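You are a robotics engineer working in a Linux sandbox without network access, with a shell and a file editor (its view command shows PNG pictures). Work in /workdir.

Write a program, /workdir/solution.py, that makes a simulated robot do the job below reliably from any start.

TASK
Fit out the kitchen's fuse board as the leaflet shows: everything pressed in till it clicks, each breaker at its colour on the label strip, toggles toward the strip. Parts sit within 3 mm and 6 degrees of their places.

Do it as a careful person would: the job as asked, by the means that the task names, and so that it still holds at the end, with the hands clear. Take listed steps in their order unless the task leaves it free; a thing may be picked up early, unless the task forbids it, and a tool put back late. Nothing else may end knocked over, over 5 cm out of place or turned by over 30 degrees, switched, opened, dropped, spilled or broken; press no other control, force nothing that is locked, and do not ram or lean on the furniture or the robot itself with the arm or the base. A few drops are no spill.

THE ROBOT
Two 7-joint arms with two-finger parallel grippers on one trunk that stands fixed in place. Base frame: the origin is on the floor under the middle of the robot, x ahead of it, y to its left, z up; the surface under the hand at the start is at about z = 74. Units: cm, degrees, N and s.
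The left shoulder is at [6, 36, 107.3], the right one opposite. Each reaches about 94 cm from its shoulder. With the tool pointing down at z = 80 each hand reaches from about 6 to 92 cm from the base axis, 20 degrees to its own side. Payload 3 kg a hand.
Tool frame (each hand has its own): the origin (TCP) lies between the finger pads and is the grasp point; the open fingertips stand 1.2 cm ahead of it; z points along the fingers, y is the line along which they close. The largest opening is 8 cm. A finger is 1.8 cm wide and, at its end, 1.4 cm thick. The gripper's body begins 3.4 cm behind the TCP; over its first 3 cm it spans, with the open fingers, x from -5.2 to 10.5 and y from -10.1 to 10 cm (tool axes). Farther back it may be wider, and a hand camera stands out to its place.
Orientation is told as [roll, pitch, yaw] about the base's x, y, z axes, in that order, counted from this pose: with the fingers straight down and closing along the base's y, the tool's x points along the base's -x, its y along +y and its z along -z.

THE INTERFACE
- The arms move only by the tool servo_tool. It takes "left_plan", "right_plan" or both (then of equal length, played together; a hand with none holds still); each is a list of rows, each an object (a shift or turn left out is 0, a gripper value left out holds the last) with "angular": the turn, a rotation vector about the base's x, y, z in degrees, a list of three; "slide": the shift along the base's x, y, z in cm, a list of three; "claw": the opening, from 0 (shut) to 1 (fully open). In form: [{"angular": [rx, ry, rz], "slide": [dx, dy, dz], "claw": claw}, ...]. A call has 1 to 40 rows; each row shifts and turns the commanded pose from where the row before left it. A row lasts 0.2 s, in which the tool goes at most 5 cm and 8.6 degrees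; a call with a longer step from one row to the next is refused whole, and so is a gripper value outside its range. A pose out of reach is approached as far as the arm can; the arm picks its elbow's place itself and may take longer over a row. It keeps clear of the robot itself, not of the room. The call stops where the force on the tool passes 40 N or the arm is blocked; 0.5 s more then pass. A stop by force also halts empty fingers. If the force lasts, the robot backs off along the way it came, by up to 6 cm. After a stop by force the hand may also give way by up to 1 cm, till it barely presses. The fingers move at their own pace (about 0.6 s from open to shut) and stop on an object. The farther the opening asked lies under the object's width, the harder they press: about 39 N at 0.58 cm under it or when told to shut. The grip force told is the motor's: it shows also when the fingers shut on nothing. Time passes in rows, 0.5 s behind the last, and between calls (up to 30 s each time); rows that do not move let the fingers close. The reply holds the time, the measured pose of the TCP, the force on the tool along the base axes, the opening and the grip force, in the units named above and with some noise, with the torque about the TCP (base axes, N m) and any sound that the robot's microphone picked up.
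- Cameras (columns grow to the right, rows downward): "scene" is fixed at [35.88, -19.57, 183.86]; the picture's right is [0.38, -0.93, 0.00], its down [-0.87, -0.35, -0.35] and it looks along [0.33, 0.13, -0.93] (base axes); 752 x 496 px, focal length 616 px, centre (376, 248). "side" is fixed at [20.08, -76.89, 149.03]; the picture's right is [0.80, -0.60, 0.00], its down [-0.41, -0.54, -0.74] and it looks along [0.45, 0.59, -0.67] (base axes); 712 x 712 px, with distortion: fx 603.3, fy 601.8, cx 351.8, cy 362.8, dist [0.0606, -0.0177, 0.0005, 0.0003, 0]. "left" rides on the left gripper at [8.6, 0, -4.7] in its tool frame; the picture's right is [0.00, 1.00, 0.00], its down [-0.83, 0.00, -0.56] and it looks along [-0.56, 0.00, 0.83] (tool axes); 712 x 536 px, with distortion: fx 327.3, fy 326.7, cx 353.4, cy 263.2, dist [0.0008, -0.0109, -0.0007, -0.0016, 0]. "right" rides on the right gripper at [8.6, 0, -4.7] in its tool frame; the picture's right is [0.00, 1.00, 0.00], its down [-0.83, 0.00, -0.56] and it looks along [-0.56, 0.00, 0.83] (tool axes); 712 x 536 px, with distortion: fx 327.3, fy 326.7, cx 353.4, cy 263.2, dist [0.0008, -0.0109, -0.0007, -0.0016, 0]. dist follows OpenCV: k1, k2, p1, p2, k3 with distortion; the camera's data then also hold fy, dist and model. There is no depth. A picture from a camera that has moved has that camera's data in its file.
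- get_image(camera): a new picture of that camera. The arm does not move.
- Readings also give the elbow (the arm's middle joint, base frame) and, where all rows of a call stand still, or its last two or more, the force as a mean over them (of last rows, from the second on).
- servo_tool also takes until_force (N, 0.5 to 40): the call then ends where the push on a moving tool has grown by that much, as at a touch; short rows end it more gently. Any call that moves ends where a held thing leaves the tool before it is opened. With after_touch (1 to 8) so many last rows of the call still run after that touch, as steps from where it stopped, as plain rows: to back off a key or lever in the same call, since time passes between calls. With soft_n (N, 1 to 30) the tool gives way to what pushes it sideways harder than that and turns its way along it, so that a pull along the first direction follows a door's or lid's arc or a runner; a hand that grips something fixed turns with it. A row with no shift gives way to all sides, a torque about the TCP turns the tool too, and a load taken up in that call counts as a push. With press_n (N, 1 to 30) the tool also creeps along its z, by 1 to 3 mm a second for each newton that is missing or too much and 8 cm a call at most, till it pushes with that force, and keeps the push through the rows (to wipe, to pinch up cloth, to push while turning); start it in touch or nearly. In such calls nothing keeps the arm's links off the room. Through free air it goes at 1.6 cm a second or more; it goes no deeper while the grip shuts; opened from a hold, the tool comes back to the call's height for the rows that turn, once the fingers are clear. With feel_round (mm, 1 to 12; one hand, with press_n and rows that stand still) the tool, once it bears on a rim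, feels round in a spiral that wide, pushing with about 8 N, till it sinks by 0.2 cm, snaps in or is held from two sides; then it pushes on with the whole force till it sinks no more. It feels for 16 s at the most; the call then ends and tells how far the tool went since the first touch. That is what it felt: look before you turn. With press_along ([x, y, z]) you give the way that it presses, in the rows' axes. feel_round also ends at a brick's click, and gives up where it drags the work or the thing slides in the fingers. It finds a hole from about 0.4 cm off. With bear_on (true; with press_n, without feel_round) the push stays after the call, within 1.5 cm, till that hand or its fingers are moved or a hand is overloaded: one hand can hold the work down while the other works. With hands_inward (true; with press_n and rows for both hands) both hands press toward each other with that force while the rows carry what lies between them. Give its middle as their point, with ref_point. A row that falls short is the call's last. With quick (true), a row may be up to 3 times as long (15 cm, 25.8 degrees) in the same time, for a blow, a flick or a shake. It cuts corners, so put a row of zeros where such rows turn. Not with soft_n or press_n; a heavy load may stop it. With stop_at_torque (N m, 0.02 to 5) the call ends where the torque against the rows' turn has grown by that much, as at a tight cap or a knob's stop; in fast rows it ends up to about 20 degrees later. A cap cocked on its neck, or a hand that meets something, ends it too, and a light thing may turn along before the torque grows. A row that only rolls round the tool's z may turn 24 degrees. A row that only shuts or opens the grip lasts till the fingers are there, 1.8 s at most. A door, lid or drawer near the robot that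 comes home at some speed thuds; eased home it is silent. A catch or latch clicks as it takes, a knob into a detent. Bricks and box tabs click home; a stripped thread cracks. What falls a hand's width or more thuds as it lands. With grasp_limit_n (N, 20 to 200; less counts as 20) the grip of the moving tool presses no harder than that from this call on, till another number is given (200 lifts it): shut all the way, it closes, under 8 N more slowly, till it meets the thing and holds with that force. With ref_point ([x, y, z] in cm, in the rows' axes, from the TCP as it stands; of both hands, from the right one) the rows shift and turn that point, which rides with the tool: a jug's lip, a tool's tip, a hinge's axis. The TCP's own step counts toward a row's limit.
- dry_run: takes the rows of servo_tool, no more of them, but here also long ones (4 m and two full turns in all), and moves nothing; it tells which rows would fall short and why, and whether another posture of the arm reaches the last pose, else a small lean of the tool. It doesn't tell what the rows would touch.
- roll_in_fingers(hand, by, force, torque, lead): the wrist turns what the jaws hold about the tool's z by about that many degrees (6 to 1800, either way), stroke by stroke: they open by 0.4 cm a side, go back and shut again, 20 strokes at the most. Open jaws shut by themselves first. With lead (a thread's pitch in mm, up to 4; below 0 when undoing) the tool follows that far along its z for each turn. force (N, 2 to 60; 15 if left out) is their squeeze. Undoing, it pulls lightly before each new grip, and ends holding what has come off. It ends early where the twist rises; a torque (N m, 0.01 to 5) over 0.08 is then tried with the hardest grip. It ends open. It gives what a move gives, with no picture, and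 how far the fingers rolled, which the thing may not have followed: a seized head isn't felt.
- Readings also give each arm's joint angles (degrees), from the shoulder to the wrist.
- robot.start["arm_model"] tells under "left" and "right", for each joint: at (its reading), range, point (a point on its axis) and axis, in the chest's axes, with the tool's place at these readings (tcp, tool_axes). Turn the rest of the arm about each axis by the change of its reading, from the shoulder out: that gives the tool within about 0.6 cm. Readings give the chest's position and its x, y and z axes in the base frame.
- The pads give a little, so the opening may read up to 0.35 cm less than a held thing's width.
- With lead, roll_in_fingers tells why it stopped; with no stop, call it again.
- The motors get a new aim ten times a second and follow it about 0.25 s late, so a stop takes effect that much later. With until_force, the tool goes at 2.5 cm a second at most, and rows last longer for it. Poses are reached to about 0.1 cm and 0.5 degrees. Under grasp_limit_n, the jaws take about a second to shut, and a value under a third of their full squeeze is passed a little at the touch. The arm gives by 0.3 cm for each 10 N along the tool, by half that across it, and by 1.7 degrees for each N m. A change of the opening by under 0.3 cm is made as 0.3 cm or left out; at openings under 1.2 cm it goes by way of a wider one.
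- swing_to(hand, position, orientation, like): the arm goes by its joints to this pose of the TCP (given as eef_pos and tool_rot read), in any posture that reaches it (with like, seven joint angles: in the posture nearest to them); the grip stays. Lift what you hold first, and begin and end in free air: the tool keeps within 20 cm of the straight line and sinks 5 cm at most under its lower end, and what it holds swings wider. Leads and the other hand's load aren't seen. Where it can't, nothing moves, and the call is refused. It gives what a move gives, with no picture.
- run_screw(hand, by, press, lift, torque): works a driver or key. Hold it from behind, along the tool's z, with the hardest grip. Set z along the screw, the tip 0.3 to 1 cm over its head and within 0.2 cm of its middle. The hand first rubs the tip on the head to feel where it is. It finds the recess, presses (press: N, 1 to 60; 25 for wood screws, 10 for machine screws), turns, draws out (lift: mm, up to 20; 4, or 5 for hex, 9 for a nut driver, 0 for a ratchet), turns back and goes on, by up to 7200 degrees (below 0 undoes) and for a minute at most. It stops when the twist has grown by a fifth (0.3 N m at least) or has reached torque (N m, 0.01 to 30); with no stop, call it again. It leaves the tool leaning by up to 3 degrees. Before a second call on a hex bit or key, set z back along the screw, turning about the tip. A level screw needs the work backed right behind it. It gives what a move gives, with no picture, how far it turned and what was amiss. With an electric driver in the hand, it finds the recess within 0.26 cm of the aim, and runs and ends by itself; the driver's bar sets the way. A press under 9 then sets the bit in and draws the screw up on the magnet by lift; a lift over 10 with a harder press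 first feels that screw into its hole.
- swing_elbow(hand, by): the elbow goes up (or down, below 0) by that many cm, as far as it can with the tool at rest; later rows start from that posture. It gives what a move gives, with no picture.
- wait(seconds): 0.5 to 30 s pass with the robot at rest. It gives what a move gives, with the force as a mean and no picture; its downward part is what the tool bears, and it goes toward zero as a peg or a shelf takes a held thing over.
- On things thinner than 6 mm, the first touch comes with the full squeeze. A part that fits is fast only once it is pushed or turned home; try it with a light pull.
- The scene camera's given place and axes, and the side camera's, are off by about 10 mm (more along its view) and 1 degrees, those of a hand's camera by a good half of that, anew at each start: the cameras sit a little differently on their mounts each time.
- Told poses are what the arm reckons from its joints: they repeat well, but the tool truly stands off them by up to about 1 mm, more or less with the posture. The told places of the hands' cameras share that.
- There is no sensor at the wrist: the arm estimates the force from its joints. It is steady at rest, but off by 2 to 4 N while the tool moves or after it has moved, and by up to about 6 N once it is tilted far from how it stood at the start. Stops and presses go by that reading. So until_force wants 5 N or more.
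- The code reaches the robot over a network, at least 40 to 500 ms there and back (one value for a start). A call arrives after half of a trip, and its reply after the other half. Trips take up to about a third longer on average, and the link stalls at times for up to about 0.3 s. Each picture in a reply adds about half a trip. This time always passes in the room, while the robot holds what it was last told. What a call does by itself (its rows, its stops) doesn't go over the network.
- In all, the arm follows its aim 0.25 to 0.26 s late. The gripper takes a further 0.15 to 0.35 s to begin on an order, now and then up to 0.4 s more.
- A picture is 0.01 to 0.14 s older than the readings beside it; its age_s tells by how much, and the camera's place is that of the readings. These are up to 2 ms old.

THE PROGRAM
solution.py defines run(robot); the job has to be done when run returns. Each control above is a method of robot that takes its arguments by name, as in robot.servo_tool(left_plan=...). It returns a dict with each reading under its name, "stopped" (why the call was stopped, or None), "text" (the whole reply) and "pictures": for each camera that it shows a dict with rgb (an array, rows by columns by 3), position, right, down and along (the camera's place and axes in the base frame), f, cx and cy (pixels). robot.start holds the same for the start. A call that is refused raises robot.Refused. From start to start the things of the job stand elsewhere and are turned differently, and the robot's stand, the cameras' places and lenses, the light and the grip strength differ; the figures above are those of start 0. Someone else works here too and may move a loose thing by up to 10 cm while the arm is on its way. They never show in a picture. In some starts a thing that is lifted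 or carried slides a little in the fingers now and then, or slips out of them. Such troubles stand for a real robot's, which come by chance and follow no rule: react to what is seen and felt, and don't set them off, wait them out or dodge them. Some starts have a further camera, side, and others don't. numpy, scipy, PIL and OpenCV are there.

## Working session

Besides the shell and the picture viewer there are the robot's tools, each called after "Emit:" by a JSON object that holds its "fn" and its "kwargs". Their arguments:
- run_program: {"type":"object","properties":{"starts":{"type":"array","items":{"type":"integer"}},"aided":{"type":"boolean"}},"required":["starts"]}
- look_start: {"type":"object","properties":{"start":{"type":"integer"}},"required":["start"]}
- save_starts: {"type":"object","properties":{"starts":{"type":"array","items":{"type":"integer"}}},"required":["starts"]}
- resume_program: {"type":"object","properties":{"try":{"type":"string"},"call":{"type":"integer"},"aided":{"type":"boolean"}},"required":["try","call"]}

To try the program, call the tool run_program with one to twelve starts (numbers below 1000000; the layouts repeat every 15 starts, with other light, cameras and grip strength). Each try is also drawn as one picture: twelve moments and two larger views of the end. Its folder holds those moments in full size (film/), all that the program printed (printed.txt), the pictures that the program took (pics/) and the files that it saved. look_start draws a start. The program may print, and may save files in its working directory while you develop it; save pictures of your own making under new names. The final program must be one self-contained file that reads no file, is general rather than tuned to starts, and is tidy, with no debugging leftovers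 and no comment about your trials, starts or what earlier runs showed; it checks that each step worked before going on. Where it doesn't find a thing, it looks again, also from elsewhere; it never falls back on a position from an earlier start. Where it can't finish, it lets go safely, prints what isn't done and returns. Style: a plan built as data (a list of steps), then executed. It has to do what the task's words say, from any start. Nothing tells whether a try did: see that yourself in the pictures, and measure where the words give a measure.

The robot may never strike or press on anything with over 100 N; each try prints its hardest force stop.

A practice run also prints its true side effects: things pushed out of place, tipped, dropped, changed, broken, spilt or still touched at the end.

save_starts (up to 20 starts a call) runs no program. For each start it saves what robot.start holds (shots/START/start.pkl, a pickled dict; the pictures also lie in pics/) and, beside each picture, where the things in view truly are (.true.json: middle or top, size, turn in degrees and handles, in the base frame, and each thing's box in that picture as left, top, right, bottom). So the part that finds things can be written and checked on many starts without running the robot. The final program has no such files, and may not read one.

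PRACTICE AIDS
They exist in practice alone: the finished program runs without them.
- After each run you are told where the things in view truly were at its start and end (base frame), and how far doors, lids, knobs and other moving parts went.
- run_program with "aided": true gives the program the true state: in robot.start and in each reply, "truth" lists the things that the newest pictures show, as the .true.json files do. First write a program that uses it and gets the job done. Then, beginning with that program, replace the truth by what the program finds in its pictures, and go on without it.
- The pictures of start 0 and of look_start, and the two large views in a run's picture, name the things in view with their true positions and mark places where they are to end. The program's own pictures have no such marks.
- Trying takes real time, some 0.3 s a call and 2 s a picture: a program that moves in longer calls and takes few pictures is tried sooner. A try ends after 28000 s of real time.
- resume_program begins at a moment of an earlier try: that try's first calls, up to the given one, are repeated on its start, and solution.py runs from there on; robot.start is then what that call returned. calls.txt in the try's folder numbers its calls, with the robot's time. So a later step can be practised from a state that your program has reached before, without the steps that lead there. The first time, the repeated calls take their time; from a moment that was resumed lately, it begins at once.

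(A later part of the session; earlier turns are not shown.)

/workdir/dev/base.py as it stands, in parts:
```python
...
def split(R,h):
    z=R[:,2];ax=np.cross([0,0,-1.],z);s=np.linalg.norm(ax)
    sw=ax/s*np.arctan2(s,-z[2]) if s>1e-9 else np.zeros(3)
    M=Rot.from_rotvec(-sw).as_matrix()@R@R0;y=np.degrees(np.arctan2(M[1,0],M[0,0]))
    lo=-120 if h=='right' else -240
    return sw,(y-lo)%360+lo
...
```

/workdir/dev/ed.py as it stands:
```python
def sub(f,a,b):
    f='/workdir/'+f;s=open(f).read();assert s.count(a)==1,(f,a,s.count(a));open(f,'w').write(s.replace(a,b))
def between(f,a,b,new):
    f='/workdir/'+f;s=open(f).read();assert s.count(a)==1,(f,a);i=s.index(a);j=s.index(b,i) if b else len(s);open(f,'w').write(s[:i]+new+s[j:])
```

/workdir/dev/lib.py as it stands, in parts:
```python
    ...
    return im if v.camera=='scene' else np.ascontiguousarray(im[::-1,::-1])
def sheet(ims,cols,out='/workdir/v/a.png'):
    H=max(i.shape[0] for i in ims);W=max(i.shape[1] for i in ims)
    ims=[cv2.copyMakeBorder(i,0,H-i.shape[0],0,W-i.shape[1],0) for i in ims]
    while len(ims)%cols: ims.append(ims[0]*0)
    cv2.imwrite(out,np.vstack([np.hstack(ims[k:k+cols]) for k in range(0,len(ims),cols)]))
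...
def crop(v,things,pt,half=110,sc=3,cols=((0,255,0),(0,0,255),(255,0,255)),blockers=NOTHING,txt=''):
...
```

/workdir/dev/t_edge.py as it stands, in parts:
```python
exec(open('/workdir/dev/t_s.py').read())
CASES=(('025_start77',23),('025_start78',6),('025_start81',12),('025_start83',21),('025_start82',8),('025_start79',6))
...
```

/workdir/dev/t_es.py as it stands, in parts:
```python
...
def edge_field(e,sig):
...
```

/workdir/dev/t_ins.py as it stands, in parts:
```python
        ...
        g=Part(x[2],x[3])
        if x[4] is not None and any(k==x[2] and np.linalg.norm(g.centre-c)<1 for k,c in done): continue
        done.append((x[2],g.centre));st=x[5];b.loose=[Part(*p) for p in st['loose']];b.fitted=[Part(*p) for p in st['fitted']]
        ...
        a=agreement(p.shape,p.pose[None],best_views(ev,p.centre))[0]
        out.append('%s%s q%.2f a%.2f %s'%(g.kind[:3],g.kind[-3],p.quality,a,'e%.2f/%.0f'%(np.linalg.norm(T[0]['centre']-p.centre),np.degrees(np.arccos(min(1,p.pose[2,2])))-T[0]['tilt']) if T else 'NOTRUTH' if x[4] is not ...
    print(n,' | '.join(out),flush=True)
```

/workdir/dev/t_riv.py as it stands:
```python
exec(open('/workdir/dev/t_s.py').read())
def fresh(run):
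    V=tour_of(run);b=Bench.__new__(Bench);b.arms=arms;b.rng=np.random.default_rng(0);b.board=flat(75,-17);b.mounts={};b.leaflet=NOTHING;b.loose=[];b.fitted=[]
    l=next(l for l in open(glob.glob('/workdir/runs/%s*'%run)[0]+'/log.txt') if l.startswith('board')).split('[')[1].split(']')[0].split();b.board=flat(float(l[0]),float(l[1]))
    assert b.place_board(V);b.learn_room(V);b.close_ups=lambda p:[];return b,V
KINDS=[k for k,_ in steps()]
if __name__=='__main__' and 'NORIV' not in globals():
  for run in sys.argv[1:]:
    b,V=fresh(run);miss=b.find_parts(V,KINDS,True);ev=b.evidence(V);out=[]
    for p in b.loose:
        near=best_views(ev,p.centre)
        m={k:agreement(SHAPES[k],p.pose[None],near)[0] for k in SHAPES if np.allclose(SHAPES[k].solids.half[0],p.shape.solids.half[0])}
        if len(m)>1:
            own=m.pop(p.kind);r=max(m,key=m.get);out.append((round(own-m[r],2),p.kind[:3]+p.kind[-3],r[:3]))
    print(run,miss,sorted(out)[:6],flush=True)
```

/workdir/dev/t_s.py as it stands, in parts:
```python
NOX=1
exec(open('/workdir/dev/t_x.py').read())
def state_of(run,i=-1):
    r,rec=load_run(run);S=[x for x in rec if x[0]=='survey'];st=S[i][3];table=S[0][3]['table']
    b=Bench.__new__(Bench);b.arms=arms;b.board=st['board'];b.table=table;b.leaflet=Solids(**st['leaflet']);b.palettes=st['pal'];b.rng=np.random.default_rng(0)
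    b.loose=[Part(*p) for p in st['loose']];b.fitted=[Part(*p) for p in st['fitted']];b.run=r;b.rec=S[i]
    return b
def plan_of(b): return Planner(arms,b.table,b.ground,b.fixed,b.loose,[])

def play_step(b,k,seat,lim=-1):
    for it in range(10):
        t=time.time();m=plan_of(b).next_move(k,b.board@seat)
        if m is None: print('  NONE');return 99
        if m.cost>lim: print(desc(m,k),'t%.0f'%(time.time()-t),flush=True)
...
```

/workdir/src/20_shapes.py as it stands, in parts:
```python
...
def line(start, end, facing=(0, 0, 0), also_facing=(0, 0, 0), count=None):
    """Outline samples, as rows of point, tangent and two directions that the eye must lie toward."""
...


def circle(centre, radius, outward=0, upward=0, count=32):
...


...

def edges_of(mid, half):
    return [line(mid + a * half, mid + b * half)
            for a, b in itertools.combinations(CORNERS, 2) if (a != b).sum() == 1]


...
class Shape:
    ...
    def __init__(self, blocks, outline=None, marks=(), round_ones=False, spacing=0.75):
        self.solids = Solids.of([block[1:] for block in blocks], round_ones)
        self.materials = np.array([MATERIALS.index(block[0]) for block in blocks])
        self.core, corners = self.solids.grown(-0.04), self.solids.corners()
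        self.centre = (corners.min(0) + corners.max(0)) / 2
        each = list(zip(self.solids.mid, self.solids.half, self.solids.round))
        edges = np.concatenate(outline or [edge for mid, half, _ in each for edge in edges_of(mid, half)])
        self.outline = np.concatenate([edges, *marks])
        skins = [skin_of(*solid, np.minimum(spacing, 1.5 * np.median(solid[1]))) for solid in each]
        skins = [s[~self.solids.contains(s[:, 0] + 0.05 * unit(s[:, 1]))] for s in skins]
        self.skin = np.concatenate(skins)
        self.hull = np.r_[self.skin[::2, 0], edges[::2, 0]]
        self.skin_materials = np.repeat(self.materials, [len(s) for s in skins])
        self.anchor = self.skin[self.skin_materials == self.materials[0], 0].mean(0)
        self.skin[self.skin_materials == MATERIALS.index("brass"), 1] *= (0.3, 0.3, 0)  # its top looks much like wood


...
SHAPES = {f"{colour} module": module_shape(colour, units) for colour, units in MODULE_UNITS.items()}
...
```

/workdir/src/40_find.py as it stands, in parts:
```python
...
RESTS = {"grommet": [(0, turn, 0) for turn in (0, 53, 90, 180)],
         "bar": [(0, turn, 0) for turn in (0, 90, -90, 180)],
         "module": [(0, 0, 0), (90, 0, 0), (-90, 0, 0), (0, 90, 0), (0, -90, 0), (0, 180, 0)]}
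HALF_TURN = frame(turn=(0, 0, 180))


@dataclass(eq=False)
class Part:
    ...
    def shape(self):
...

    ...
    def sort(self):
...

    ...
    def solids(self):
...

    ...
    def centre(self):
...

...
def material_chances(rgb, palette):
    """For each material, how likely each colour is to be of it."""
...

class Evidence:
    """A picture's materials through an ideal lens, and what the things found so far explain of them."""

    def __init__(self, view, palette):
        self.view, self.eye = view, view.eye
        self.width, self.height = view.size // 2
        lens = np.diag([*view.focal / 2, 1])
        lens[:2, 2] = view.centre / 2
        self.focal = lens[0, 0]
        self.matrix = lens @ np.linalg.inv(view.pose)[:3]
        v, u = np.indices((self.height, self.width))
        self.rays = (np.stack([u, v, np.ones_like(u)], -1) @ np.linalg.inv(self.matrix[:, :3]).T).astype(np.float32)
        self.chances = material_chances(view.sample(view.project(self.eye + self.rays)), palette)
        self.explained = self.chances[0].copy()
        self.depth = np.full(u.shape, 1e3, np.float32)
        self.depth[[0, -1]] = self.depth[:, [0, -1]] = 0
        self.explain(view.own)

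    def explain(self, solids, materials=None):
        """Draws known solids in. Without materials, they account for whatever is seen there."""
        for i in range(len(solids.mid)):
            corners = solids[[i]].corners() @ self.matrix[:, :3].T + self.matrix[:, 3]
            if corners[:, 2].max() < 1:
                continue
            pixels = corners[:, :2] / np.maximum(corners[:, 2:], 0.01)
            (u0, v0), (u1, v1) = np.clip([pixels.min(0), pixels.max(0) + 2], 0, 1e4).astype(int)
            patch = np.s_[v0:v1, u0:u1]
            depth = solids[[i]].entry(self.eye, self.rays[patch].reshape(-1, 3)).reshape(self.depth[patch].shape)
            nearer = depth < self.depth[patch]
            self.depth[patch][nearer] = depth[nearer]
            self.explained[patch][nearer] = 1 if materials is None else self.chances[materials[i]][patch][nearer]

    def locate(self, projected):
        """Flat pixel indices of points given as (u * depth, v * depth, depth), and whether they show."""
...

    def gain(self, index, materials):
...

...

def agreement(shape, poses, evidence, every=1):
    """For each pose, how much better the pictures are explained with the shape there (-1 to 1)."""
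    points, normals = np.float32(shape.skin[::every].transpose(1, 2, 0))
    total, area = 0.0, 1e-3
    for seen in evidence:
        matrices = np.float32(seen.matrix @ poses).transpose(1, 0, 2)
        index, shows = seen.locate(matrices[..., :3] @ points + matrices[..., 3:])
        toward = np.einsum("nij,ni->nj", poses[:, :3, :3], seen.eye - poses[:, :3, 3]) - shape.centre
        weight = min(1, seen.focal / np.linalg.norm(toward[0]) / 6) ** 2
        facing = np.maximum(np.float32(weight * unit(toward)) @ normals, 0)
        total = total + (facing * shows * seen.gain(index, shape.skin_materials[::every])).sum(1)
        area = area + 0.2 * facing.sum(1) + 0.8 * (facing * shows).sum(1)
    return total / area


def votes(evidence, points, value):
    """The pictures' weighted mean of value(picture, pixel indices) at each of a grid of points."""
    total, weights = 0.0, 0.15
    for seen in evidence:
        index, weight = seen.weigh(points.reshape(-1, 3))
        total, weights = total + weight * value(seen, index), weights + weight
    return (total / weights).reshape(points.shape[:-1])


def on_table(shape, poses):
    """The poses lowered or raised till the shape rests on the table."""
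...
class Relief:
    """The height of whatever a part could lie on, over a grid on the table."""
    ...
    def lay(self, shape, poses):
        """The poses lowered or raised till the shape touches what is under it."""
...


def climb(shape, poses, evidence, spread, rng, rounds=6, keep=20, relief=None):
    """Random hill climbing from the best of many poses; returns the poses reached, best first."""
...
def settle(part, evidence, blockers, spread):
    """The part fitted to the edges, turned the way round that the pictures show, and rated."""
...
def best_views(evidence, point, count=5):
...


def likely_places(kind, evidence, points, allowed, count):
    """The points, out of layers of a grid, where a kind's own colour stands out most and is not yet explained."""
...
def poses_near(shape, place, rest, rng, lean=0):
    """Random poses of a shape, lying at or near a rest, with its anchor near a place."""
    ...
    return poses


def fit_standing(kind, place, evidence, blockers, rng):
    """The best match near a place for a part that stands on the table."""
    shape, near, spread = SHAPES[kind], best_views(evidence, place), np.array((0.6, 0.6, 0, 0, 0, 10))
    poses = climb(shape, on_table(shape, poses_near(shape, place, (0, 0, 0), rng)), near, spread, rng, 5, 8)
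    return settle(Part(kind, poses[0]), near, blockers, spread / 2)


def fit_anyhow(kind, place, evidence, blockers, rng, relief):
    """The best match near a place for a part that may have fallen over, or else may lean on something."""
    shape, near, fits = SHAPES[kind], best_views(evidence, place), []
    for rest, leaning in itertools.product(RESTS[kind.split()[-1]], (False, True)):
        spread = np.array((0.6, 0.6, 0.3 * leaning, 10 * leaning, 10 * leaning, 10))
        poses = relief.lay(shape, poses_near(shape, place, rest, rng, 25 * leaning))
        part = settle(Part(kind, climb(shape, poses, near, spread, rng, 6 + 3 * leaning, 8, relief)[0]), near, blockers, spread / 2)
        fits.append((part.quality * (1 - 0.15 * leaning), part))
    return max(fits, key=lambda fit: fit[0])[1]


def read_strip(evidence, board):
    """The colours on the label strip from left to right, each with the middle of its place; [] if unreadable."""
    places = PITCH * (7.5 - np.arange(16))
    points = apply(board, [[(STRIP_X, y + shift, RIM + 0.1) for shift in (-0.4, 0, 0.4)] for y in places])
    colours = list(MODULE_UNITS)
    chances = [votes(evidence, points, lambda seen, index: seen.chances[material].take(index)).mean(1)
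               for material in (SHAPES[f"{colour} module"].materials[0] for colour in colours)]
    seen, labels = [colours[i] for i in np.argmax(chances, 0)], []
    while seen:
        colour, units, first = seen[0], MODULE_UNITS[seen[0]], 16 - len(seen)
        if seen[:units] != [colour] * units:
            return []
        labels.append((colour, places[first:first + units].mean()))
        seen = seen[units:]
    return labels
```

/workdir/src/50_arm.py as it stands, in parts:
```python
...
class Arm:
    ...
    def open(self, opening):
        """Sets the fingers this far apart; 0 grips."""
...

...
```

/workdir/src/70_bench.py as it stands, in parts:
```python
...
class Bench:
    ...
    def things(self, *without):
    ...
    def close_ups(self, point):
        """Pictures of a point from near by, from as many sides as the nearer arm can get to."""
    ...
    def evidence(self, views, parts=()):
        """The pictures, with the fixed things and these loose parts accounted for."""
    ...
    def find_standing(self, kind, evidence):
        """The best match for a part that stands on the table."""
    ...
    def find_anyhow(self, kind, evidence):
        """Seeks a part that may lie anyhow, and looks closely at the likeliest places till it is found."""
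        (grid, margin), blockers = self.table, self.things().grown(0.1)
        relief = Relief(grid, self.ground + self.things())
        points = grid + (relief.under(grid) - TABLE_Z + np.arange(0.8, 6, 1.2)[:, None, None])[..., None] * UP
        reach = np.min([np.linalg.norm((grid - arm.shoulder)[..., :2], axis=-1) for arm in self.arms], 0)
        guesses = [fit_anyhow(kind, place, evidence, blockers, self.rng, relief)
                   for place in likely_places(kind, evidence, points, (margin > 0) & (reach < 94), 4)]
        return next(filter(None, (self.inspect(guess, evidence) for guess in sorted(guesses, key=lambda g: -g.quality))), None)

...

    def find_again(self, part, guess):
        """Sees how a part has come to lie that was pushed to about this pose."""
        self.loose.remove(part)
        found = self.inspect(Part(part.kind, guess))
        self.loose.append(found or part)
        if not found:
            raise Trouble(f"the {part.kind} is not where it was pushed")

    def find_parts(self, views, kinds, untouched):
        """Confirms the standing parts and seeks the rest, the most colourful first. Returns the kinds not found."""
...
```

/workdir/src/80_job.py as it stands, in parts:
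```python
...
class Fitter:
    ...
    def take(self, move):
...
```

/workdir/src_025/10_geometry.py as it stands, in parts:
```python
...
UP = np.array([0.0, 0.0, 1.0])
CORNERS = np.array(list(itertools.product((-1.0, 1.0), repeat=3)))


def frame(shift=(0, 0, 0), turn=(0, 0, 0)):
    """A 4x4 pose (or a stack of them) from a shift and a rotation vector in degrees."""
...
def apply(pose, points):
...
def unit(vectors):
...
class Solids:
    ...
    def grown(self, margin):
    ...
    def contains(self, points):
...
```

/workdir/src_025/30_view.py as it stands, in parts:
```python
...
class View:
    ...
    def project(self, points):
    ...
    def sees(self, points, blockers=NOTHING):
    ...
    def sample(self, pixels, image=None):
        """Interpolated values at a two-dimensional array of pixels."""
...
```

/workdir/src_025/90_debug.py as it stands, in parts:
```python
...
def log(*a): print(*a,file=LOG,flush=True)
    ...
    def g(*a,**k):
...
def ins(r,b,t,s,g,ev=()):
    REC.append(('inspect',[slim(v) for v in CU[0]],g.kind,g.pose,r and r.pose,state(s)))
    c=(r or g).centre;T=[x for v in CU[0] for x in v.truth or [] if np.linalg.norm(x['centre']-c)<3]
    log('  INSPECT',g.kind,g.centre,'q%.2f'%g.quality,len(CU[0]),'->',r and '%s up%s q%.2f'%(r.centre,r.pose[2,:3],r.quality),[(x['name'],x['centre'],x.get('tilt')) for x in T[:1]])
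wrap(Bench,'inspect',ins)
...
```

```bash
cd /workdir; export OMP_NUM_THREADS=1; cp -r src src_026a; python3 dev/t_ins.py 024 025_start77 025_start79 025_start8[02] > /tmp/ins0.txt 2>&1 &
sleep 5; cd /workdir; python3 - <<'E'
exec(open('dev/ed.py').read())
sub('src/20_shapes.py','''def edges_of(mid, half):
    return [line(mid + a * half, mid + b * half)
            for a, b in itertools.combinations(CORNERS, 2) if (a != b).sum() == 1]
''','''def creases_of(mid, half, is_round):
    """Sparse samples of a solid's edges, as rows of point, tangent and the normals of the faces that meet there."""
    if is_round:
        return [circle(mid + side * half * UP, half[0], 1, side, 16) for side in (1, -1)]
    return [line(mid + a * half, mid + b * half, *np.diag(a)[a == b], count=round(half[a != b][0] * 2 + 0.1) or 1)
            for a, b in BOX_EDGES]
''')
sub('src/10_geometry.py','''CORNERS = np.array(list(itertools.product((-1.0, 1.0), repeat=3)))
''','''CORNERS = np.array(list(itertools.product((-1.0, 1.0), repeat=3)))
BOX_EDGES = [(a, b) for a, b in itertools.combinations(CORNERS, 2) if (a != b).sum() == 1]
''')
sub('src/20_shapes.py','''        edges = np.concatenate(outline or [edge for mid, half, _ in each for edge in edges_of(mid, half)])
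        self.outline = np.concatenate([edges, *marks])
''','''        edges = np.concatenate(outline or [line(mid + a * half, mid + b * half) for mid, half, _ in each for a, b in BOX_EDGES])
        self.outline = np.concatenate([edges, *marks])
        creases = np.concatenate([crease for solid in each for crease in creases_of(*solid)])
        beside = 0.05 * (creases[:, 2] - creases[:, 3])
        self.creases = creases[~self.solids.contains(creases[:, 0] + beside) & ~self.solids.contains(creases[:, 0] - beside)]
''')
sub('src/40_find.py','''class Evidence:
    """A picture's materials through an ideal lens, and what the things found so far explain of them."""
''','''def edge_field(rgb):
    """How near each pixel is to an edge, as a complex number whose angle is twice that of the edge's normal."""
    across, down = (cv2.Sobel(np.log(rgb.mean(2) + 0.03), -1, *order) * 625 for order in ((1, 0), (0, 1)))
    doubled = (across + 1j * down) ** 2
    edges = (cv2.Canny(np.int16(across), np.int16(down), 60, 120, L2gradient=True) > 0) * doubled / (abs(doubled) + 1e4)
    return np.complex64(sum(1.25 * blur * ndimage.gaussian_filter(edges, blur) for blur in (1.2, 3)))


class Evidence:
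    """A picture's materials and edges through an ideal lens, and what the things found so far explain of them."""
''')
sub('src/40_find.py','''        self.chances = material_chances(view.sample(view.project(self.eye + self.rays)), palette)
''','''        rgb = view.sample(view.project(self.eye + self.rays))
        self.chances, self.edges = material_chances(rgb, palette), edge_field(rgb)
''')
sub('src/40_find.py','''            self.explained[patch][nearer] = 1 if materials is None else self.chances[materials[i]][patch][nearer]
''','''            if materials is None:
                self.explained[patch][nearer], self.edges[patch][nearer] = 1, 0
            else:
                self.explained[patch][nearer] = self.chances[materials[i]][patch][nearer]
''')
between('src/40_find.py','def agreement(','def votes(','''def agreement(shape, poses, evidence, every=1):
    """For each pose, how much better the pictures' colours and edges are explained with the shape there."""
    points, normals = np.float32(shape.skin[::every].transpose(1, 2, 0))
    creases, tangents, *faces = np.float32(shape.creases.transpose(1, 2, 0))
    sums, sizes = 0.0, 1e-3
    for seen in evidence:
        turns, shifts = np.split(np.float32(seen.matrix @ poses).transpose(1, 0, 2), [3], 2)
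        toward = np.einsum("nij,ni->nj", poses[:, :3, :3], seen.eye - poses[:, :3, 3]) - shape.centre
        toward = np.float32(unit(toward) * min(1, seen.focal / np.linalg.norm(toward[0]) / 6) ** 2)
        index, shows = seen.locate(turns @ points + shifts)
        colours = np.maximum(toward @ normals, 0), shows, seen.gain(index, shape.skin_materials[::every])
        projected, onward = turns @ creases + shifts, turns @ tangents
        index, shows = seen.locate(projected)
        right, down = onward[:2] * projected[2] - projected[:2] * onward[2]
        doubled = (down + 1j * right) ** 2
        facing = (np.maximum(*(toward @ face for face in faces)) > 0) * np.linalg.norm(toward[0])
        edges = facing, shows, (seen.edges.take(index) * doubled).real / (abs(doubled) + 1)
        sums += np.array([(facing * shows * gain).sum(1) for facing, shows, gain in (colours, edges)])
        sizes += np.array([(facing * (0.2 + 0.8 * shows)).sum(1) for facing, shows, _ in (colours, edges)])
    return np.dot((1, EDGE_WEIGHT), sums / sizes)


EDGE_WEIGHT = 0.7
''')
E
cat > /tmp/t.py <<'E'
NORIV=1
exec(open('/workdir/dev/t_riv.py').read())
print({k:(len(s.creases),len(s.skin)) for k,s in SHAPES.items()})
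for run in sys.argv[1:]:
    t=time.time();b,V=fresh(run);L=state_of(run,0).leaflet if '76' not in run else b.leaflet;slow=[];f=b.find_anyhow;b.find_anyhow=lambda k,e:slow.append(k) or f(k,e)
    miss=b.find_parts(V,KINDS,True);ev=b.evidence(V,b.loose)
    false=sorted(((round(p.quality,2),k[:3]+k[-3]) for k in SHAPES if (p:=b.find_standing(k,ev))),reverse=True)[:2]
    print(run,miss,slow,'leaf %.2f'%abs(L.mid-b.leaflet.mid).max(),[(p.kind[:3]+p.kind[-3],round(p.quality,2)) for p in sorted(b.loose,key=lambda p:p.quality)[:3]],'max %.2f'%max(p.quality for p in b.loose),'false',false,'t%.0f'%(time.time()-t),flush=True)
E
cp /tmp/t.py dev/t_first2.py; python3 dev/t_first2.py 025_start76 025_start77 025_start78 025_start79 025_start80 025_start81 025_start82 025_start83 024_start17 024_start44 024_start69 024_start70 | sed 's/np.float[0-9]*//g'; wait; cat /tmp/ins0.txt
```

```text
{'red module': (110, 407), 'black module': (110, 407), 'purple module': (90, 272), 'blue module': (90, 272), 'orange module': (90, 272), 'green module': (90, 272), 'white module': (82, 266), 'green bar': (60, 184), 'blue bar': (60, 184), 'grommet': (48, 99)}
025_start76 [] [] leaf 0.00 [('puru', (0.53)), ('bluu', (0.61)), ('orau', (0.72))] max 1.35 false [((0.18), 'whiu'), ((0.13), 'blau')] t19
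025_start77 [] [] leaf 0.77 [('bluu', (0.61)), ('puru', (0.64)), ('blub', (0.67))] max 1.47 false [((0.19), 'whiu'), ((0.13), 'grom')] t17
025_start78 [] [] leaf 0.26 [('puru', (0.59)), ('bluu', (0.64)), ('blub', (0.67))] max 1.11 false [((0.18), 'whiu'), ((0.1), 'grom')] t18
025_start79 [] [] leaf 0.31 [('bluu', (0.64)), ('puru', (0.64)), ('orau', (0.69))] max 1.17 false [((0.26), 'whiu'), ((0.13), 'grom')] t17
025_start80 [] [] leaf 0.18 [('blub', (0.51)), ('puru', (0.57)), ('puru', (0.61))] max 1.52 false [((0.28), 'grom'), ((0.15), 'whiu')] t17
025_start81 [] [] leaf 1.41 [('bluu', (0.55)), ('greb', (0.59)), ('puru', (0.6))] max 1.04 false [((0.16), 'whiu'), ((0.11), 'grom')] t15
025_start82 [] [] leaf 1.33 [('blub', (0.6)), ('puru', (0.62)), ('blau', (0.78))] max 1.24 false [((0.17), 'grom'), ((0.12), 'whiu')] t16
025_start83 [] [] leaf 1.12 [('bluu', (0.6)), ('orau', (0.65)), ('blub', (0.66))] max 1.34 false [((0.17), 'whiu'), ((0.12), 'grom')] t16
024_start17 [] [] leaf 0.99 [('bluu', (0.61)), ('puru', (0.65)), ('blub', (0.69))] max 1.43 false [((0.16), 'whiu'), ((0.14), 'blau')] t16
024_start44 [] [] leaf 0.87 [('puru', (0.73)), ('bluu', (0.73)), ('orau', (0.76))] max 1.28 false [((0.2), 'whiu'), ((0.13), 'blau')] t16
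024_start69 [] [] leaf 0.96 [('whiu', (0.47)), ('puru', (0.73)), ('orau', (0.74))] max 1.21 false [((0.21), 'whiu'), ((0.14), 'grom')] t17
024_start70 [] [] leaf 1.33 [('blub', (0.41)), ('puru', (0.62)), ('orau', (0.62))] max 1.10 false [((0.13), 'blau'), ((0.12), 'greu')] t17
Still running in the background as job /tmp/bash_jobs.1000/c6bb2e8bd3cc (pid 29463).
```

```bash
cat /tmp/ins0.txt | cut -c1-700; ps aux | grep python | head -5
```

```text
024_start17 blub q0.56 a0.69 e0.06/0 | greb q0.50 a0.62 e0.07/0 | blau q0.63 a0.84 e0.04/1 | orau q0.66 a0.92 e0.06/-0 | orau q0.49 a0.76 NOTRUTH | blau q0.46 a0.82 e0.09/-0 | blau q0.51 a0.81 e0.08/-0
024_start44 blub q0.54 a0.65 e0.07/0
024_start59 blub q0.57 a0.66 e0.05/0 | blub q0.29 a0.40 e0.06/0 | blub q0.06 a0.13 e1.93/1 | orau q0.47 a0.57 e0.08/0 | greb q0.56 a0.81 e0.15/2 | blub q0.60 a0.70 e0.08/0 | orau q0.45 a0.52 e0.14/0
024_start64 grom q0.90 a0.90 e0.07/0 | greb q0.56 a0.66 e0.06/0
024_start65 blub q0.46 a0.54 e0.12/0 | greb q0.42 a0.50 e0.06/0 | grom q0.91 a0.93 e0.03/0
024_start69 whiu q0.35 a0.46 e0.04/0 | greb q0.62 a0.77 e0.07/0 | bluu q0.64 a0.89 e0.10/-0 | greu q0.59 a0.74 e0.08/0
024_start70 blub q0.41 a0.66 e0.10/0 | blub q0.39 a0.52 e0.14/0
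024_start71 greb q0.11 a0.41 FALSE? | greb q0.43 a0.54 e0.09/0 | blub q0.36 a0.52 e0.05/0
024_start72 blub q0.38 a0.56 e0.07/0
024_start75 blub q0.53 a0.63 e0.11/0 | grom q0.87 a0.89 e0.18/0 | greb q0.46 a0.57 e0.15/0 | orau q0.59 a0.89 e0.21/-0 | blau q0.53 a0.84 e0.21/-0 | whiu q0.59 a0.93 NOTRUTH | orau q0.59 a0.93 NOTRUTH | blau q0.53 a0.81 e0.14/-0 | blau q0.65 a0.78 e0.16/0 | whiu q0.59 a0.93 FALSE? | whiu q0.60 a0.92 FALSE? | whiu q0.59 a0.93 FALSE? | whiu q0.08 a0.34 FALSE?
025_start77 blub q0.52 a0.77 e0.15/0 | grom q0.10 a0.55 FALSE? | grom q0.13 a0.60 FALSE? | grom q0.10 a0.70 FALSE? | grom q0.15 a-0.07 FALSE? | grom q0.07 a0.61 FALSE? | grom q0.09 a0.54 FALSE? | grom q0.10 a0.70 FALSE? | grom q0.10 a-0.09 FALSE? | grom q0.11 a0.66 FALSE? | grom q0.09 a0.57 FALSE? | grom q0.08 a0.64 FALSE? | grom q0.15 a0.31 FALSE? | grom q0.10 a0.72 FALSE? | grom q0.07 a0.54 FALSE? | grom q0.08 a-0.01 FALSE? | grom q0.03 a0.26 FALSE? | grom q0.09 a0.56 FALSE? | grom q0.42 a0.80 e0.16/0 | grom q0.09 a0.72 FALSE? | grom q0.11 a0.67 FALSE? | grom q0.07 a0.42 FALSE? | grom q0.07 a0.69 FALSE? | grom q0.06 a0.64 FALSE? | grom q0.15 a0.21 FALSE? | grom q0.08 a0.57 FALSE? | grom q0
agent    29797  0.0  0.0   4320  2696 ?        S    02:10   0:00 grep python
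```

```bash
cd /workdir; export OMP_NUM_THREADS=1; kill 29466; python3 - <<'E'
exec(open('dev/ed.py').read())
sub('dev/t_ins.py',"if x[4] is not None and any(k==x[2] and np.linalg.norm(g.centre-c)<1 for k,c in done): continue","if any(k==x[2] and np.linalg.norm(g.centre-c)<(1 if x[4] is not None else 3) for k,c in done): continue")
sub('dev/t_ins.py',"""'NOTRUTH' if x[4] is not None else 'FALSE?'))""","""('NOTRUTH' if x[4] is not None else 'FALSE?')+'#%d%s'%(i,p.centre.round())))""")
E
timeout 560 python3 dev/t_ins.py 024 > /tmp/a.txt 2>&1 & timeout 560 python3 dev/t_ins.py 025_start77 025_start79 025_start8[02] > /tmp/b.txt 2>&1; wait; cat /tmp/a.txt /tmp/b.txt
```

```text
024_start17 blub q1.01 a1.26 e0.06/0 | greb q1.08 a1.34 e0.07/0 | blau q0.99 a1.35 e0.04/1 | orau q0.95 a1.32 e0.06/-0 | orau q0.74 a1.19 NOTRUTH#73[72.  3. 77.] | blau q0.75 a1.35 e0.09/-0 | blau q0.83 a1.30 e0.09/-0
024_start44 blub q0.99 a1.19 e0.07/0
024_start59 blub q1.06 a1.25 e0.05/0 | orau q0.80 a0.96 e0.08/0 | greb q1.09 a1.55 e0.14/-2 | blub q1.13 a1.32 e0.08/0 | orau q0.82 a0.96 e0.14/0
024_start64 grom q1.70 a1.70 e0.07/0 | greb q1.08 a1.27 e0.06/0
024_start65 blub q1.02 a1.20 e0.12/0 | greb q0.90 a1.05 e0.06/0 | grom q1.65 a1.69 e0.03/0
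024_start69 whiu q0.77 a1.01 e0.04/0 | greb q1.10 a1.37 e0.07/0 | bluu q0.93 a1.29 e0.10/-0 | greu q0.96 a1.21 e0.08/0
024_start70 blub q0.89 a1.25 e0.12/0 | blub q0.83 a1.11 e0.14/0
024_start71 greb q0.20 a0.50 FALSE?#0[ 57. -83.  77.] | greb q0.90 a1.13 e0.09/0 | blub q0.73 a1.04 e0.05/0
024_start72 blub q0.75 a1.08 e0.07/0
024_start75 blub q1.02 a1.21 e0.11/0 | grom q1.64 a1.67 e0.18/0 | greb q0.92 a1.14 e0.15/0 | orau q0.93 a1.39 e0.20/-0 | blau q0.80 a1.32 e0.22/-0 | whiu q0.95 a1.51 NOTRUTH#56[ 79. -68.  75.] | orau q0.98 a1.55 NOTRUTH#74[79.  9. 75.] | blau q0.88 a1.34 e0.14/-0 | blau q1.04 a1.25 e0.16/0 | whiu q0.13 a0.36 FALSE?#113[98. 11. 77.]
025_start77 blub q0.88 a1.29 e0.15/0 | grom q0.12 a0.60 FALSE?#15[50. 25. 75.] | grom q0.12 a0.73 FALSE?#17[48. -9. 75.] | grom q0.29 a0.35 FALSE?#18[ 69. -32.  78.] | grom q0.10 a0.62 FALSE?#21[50.  1. 76.] | grom q0.08 a0.64 FALSE?#22[48. 25. 75.] | grom q0.12 a0.68 FALSE?#26[50. 20. 75.] | grom q0.20 a0.27 FALSE?#34[ 73. -33.  77.] | grom q1.03 a1.46 e0.16/0 | grom q0.06 a0.49 FALSE?#42[49. 40. 75.] | blub q1.07 a1.42 e0.24/4 | blau q0.85 a1.30 e0.08/0 | whiu q0.15 a0.90 FALSE?#176[ 51. -63.  77.] | whiu q0.11 a0.77 FALSE?#177[ 50. -30.  78.] | whiu q0.14 a0.67 FALSE?#178[50. -7. 78.] | whiu q0.10 a0.78 FALSE?#179[ 49. -26.  77.] | whiu q0.15 a0.60 FALSE?#182[51. 10. 78.] | puru q1.07 a1.36 e0.04/0 | whiu q0.12 a0.64 FALSE?#222[46.  5. 77.] | whiu q0.09 a0.49 FALSE?#237[47. 43. 79.] | whiu q0.11 a0.77 FALSE?#243[ 50. -20.  79.] | puru q1.08 a1.29 e0.04/0 | whiu q0.13 a0.68 FALSE?#262[ 50. -10.  78.] | whiu q0.17 a0.77 FALSE?#278[ 49. -28.  78.] | puru q0.98 a1.51 e0.11/-0 | puru q0.76 a1.20 e0.11/0 | whiu q0.10 a0.58 FALSE?#317[51. 49. 77.] | whiu q0.15 a0.60 FALSE?#363[50. 33. 78.]
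025_start79 grom q1.40 a1.67 e0.09/0 | grom q1.38 a1.60 e0.12/0 | greb q0.94 a1.51 e0.12/11 | redu q0.37 a0.59 e0.05/1 | redu q0.03 a0.17 FALSE?#64[ 86. -84.  78.] | redu q0.09 a0.32 FALSE?#65[100. -80.  78.] | redu q0.06 a0.31 FALSE?#70[ 79. -85.  78.] | redu q0.03 a0.20 FALSE?#80[ 88. -85.  79.] | redu q0.12 a0.32 FALSE?#119[ 97. -81.  78.] | blau q1.15 a1.41 e0.07/0 | blau q0.98 a1.21 e0.10/0 | blau q0.91 a1.12 e0.09/0 | blau q0.94 a1.14 e0.04/0
025_start80 blub q0.92 a1.28 e0.15/0 | grom q1.20 a1.70 e0.14/-0 | grom q1.70 a1.70 e0.13/0 | blub q1.06 a1.51 e0.07/0 | blub q1.00 a1.45 e0.12/0 | blub q1.00 a1.44 e0.16/0 | bluu q0.99 a1.35 e0.09/-0 | orau q0.93 a1.10 NOTRUTH#80[79. 15. 78.] | greu q0.47 a0.69 NOTRUTH#97[ 77. -24.  78.] | greu q0.96 a1.44 NOTRUTH#109[ 70. -68.  75.] | whiu q1.08 a1.41 NOTRUTH#110[ 73. -40.  75.] | greu q0.96 a1.43 NOTRUTH#146[ 73. -71.  75.] | greu q1.04 a1.38 NOTRUTH#158[ 66. -50.  75.]
025_start82 blub q0.88 a1.17 e0.06/0 | grom q1.38 a1.70 e0.10/0 | grom q1.57 a1.59 e0.05/0 | blub q0.82 a1.49 e0.18/-0 | blub q1.07 a1.51 e0.06/2 | redu q0.87 a1.23 e0.05/0 | puru q1.03 a1.22 e0.07/0 | whiu q0.15 a0.86 FALSE?#99[ 46. -56.  78.] | whiu q0.16 a0.80 FALSE?#100[50. -6. 78.] | whiu q0.12 a0.35 FALSE?#101[94.  3. 78.] | whiu q0.17 a0.46 FALSE?#102[ 82. -24.  79.] | whiu q0.16 a0.81 FALSE?#104[ 51. -28.  78.] | whiu q0.20 a0.81 FALSE?#107[49. -7. 78.] | greu q0.95 a1.34 e0.06/-0 | whiu q0.16 a0.81 FALSE?#155[51. 14. 78.] | whiu q0.17 a0.17 FALSE?#157[97.  5. 78.] | whiu q0.38 a0.58 FALSE?#163[ 82. -24.  78.] | whiu q0.14 a0.83 FALSE?#174[47. 11. 78.] | whiu q0.11 a0.26 FALSE?#186[94.  3. 88.]
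```

```bash
cd /workdir; export OMP_NUM_THREADS=1; python3 - <<'E'
exec(open('dev/ed.py').read())
sub('src/40_find.py','''def read_strip(''','''def comb_board(kind, board, evidence, blockers, rng, relief):
    """The best match anywhere on the board, where a grey part shows little but its edges."""
    shape, near, starts = SHAPES[kind], best_views(evidence, board[:3, 3], 8), []
    for rest, x, y in itertools.product(RESTS[kind.split()[-1]], range(-9, 10, 3), range(-15, 16, 3)):
        poses = relief.lay(shape, poses_near(shape, apply(board, (x, y, 0)), rest, rng, 15))
        starts.append(poses[agreement(shape, poses, near, 8).argmax()])
    pose = climb(shape, np.array(starts), near, FREE_SPREAD, rng, 12, 150)[0]
    return settle(Part(kind, pose), best_views(evidence, pose[:3, 3]), blockers, FREE_SPREAD / 2)


def read_strip(''')
sub('src/40_find.py','''        spread = np.array((0.6, 0.6, 0.3 * leaning, 10 * leaning, 10 * leaning, 10))
''','''        spread = FREE_SPREAD if leaning else LEVEL_SPREAD
''')
sub('src/40_find.py','''    shape, near, spread = SHAPES[kind], best_views(evidence, place), np.array((0.6, 0.6, 0, 0, 0, 10))
    poses = climb(shape, on_table(shape, poses_near(shape, place, (0, 0, 0), rng)), near, spread, rng, 5, 8)
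    return settle(Part(kind, poses[0]), near, blockers, spread / 2)''','''    shape, near = SHAPES[kind], best_views(evidence, place)
    poses = climb(shape, on_table(shape, poses_near(shape, place, (0, 0, 0), rng)), near, LEVEL_SPREAD, rng, 5, 8)
    return settle(Part(kind, poses[0]), near, blockers, LEVEL_SPREAD / 2)''')
sub('src/40_find.py','''HALF_TURN = frame(turn=(0, 0, 180))
''','''HALF_TURN = frame(turn=(0, 0, 180))
# The first steps of a search, as shift and turn, for a part that lies level and for one that may lean.
LEVEL_SPREAD, FREE_SPREAD = np.array([(0.6, 0.6, 0, 0, 0, 10), (0.6, 0.6, 0.3, 10, 10, 10)])
''')
sub('src/40_find.py','''    return np.dot((1, EDGE_WEIGHT), sums / sizes)


EDGE_WEIGHT = 0.7
''','''    return np.dot((1, 0.7), sums / sizes)
''')
between('src/70_bench.py','''                   for place in likely_places(kind, evidence, points''','''    def find_again''','''                   for place in likely_places(kind, evidence, points, (margin > 0) & (reach < 94), 6)]
        if all(guess.quality < 0.6 for guess in guesses):
            guesses.append(comb_board(kind, self.board, evidence, blockers, self.rng, relief))
        guesses.sort(key=lambda guess: -guess.quality)
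        return next(filter(None, (self.inspect(guess, evidence) for guess in guesses[:3])), None)

    def inspect(self, guess, evidence=()):
        """The part as close-ups show it, lying anyhow near where it is thought to be; None if they don't."""
        evidence = [*self.evidence(self.close_ups(guess.centre), self.loose), *evidence]
        if not evidence:
            return None
        blockers, relief = self.things().grown(0.1), Relief(self.table[0], self.ground + self.things())
        part = fit_anyhow(guess.kind, apply(guess.pose, guess.shape.anchor), evidence, blockers, self.rng, relief)
        same = settle(guess, best_views(evidence, guess.centre), blockers, FREE_SPREAD / 2)
        part = same if 0.85 * same.quality > part.quality else part
        return part if part.quality > 0.3 else None

''')
E
cat > dev/t_lost.py <<'E'
exec(open('/workdir/dev/t_s.py').read())
# run:survey:kind -- seeks a fallen part from the tour pictures alone
ims=[]
for a in sys.argv[1:]:
    run,i,kind=a.split(':');kind=kind.replace('_',' ');b=state_of('025_start'+run,int(i));V=[rv(b.run,d) for d in b.rec[1]][:14];b.close_ups=lambda pt:[]
    b.loose=[p for p in b.loose if p.kind!=kind or p.standing];G=[];f=b.inspect;b.inspect=lambda g,e:G.append(g) or f(g,e);t=time.time()
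    q=b.find_anyhow(kind,b.evidence(V,b.loose));print(a,q and '%s %s q%.2f'%(q.centre.round(1),q.pose[2,:3].round(2),q.quality),['%s q%.2f'%(g.centre.round(1),g.quality) for g in G],'t%.0f'%(time.time()-t),flush=True)
    q=q or G[0];W=sorted((v for v in V if v.sees(q.centre[None])[0]),key=lambda v:np.linalg.norm(v.eye-q.centre))[:2]
    ims+=[crop(v,[(q.shape,q.pose)],q.centre,half=64 if q.sort!='grommet' else 32,sc=2 if q.sort!='grommet' else 4) for v in W]
sheet(ims,6,os.environ.get('OUT','/workdir/v/a.png'))
E
OUT=/workdir/v/b.png python3 dev/t_lost.py 77:23:white_module 78:6:white_module 81:12:white_module 83:21:white_module 82:8:white_module > /tmp/a.txt 2>&1 & python3 dev/t_lost.py 79:6:red_module 77:1:grommet 77:17:blue_bar 79:2:green_bar 83:5:blue_bar 77:12:grommet; wait; cat /tmp/a.txt; python3 -c "
import cv2,numpy as np
cv2.imwrite('/workdir/v/a.png',np.vstack([cv2.imread('/workdir/v/%s.png'%k) for k in 'ba']))"
```

```text
79:6:red_module [74.3 -5.1 79.4] [ 0.16  0.92 -0.37] q0.36 ['[74.3 -5.1 79.3] q0.36'] t32
77:1:grommet [ 64.7 -13.2  78.7] [ 0.04 -0.03  1.  ] q0.96 ['[ 64.7 -13.2  78.7] q0.95'] t7
77:17:blue_bar [ 68.4 -12.   76.1] [-1.    0.01 -0.07] q1.09 ['[ 68.4 -12.   76.1] q1.08'] t7
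79:2:green_bar [ 76.  -22.9  76.4] [ 1. -0.  0.] q0.94 ['[ 76.  -22.9  76.4] q0.94'] t7
83:5:blue_bar None ['[ 78.6 -17.   76.7] q0.42'] t7
77:12:grommet [ 64.6 -13.2  78.7] [ 0.   -0.03  1.  ] q1.00 ['[ 64.6 -13.2  78.6] q0.99'] t7
77:23:white_module None ['[ 54.2 -27.5  77.4] q0.34', '[ 53.6 -65.   78.6] q0.26', '[ 50.6 -54.1  77.7] q0.23'] t29
78:6:white_module [ 53.9 -27.5  76.9] [ 0.03 -0.56  0.83] q0.38 ['[ 53.9 -28.1  76.9] q0.43'] t21
81:12:white_module [ 53.9 -19.4  76.8] [0.07 0.53 0.85] q0.37 ['[ 72.6 -23.3  78.9] q0.28', '[ 54.5 -27.8  77.4] q0.28', '[ 54.5 -18.4  77.7] q0.27'] t26
83:21:white_module [54.  30.3 77. ] [0.03 0.56 0.83] q0.34 ['[54.2 29.6 77.2] q0.36'] t20
82:8:white_module [ 81.6 -24.4  78.1] [ 0.17 -0.94 -0.31] q0.42 ['[ 81.6 -24.4  78.1] q0.42'] t21
```

View /workdir/v/a.png

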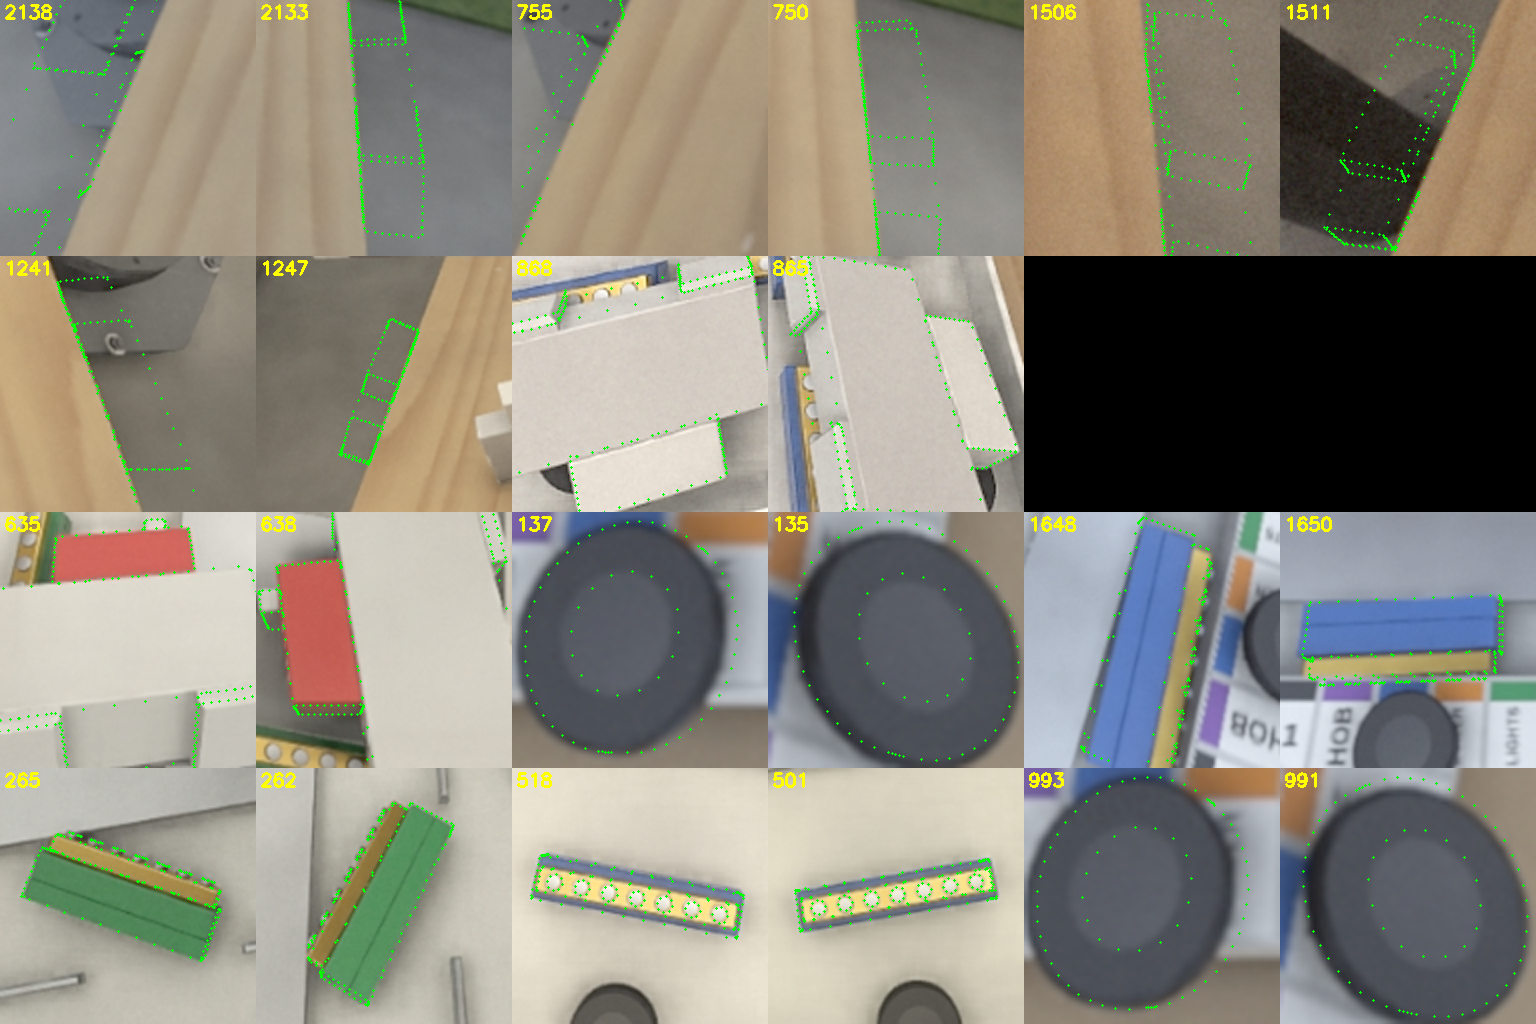

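```bash
cd /workdir; export OMP_NUM_THREADS=1; cat > /tmp/t.py <<'E'
exec(open('/workdir/dev/t_s.py').read())
ims=[]
for run in ('024_start17','024_start44','024_start59','024_start64','024_start65','024_start69','024_start70','024_start71','024_start72','025_start77','025_start78','025_start83'):
    b=state_of(run,0);V=[rv(b.run,d) for d in b.rec[1]][:14];ev=b.evidence(V);grid,m=b.table
    for e in ev: e.rgb=e.view.sample(e.view.project(e.eye+e.rays))
    im=np.stack([votes(ev,grid,lambda s,i:s.rgb[...,c].take(i)) for c in (2,1,0)],-1);im=np.uint8(np.clip(im*300,0,255))
    wood=votes(ev,grid,lambda s,i:s.chances[0].take(i))>.5;w=ndimage.binary_opening(wood,np.ones((9,9)))
    im[w^ndimage.binary_erosion(w)]=(0,255,0);im[(m>0)&(m<.6)]=(0,0,255)
    ims.append(cv2.resize(im[::-1,::-1],None,fx=2,fy=2,interpolation=0))
sheet(ims,3)
E
python3 /tmp/t.py
```

```text
(no output)
```

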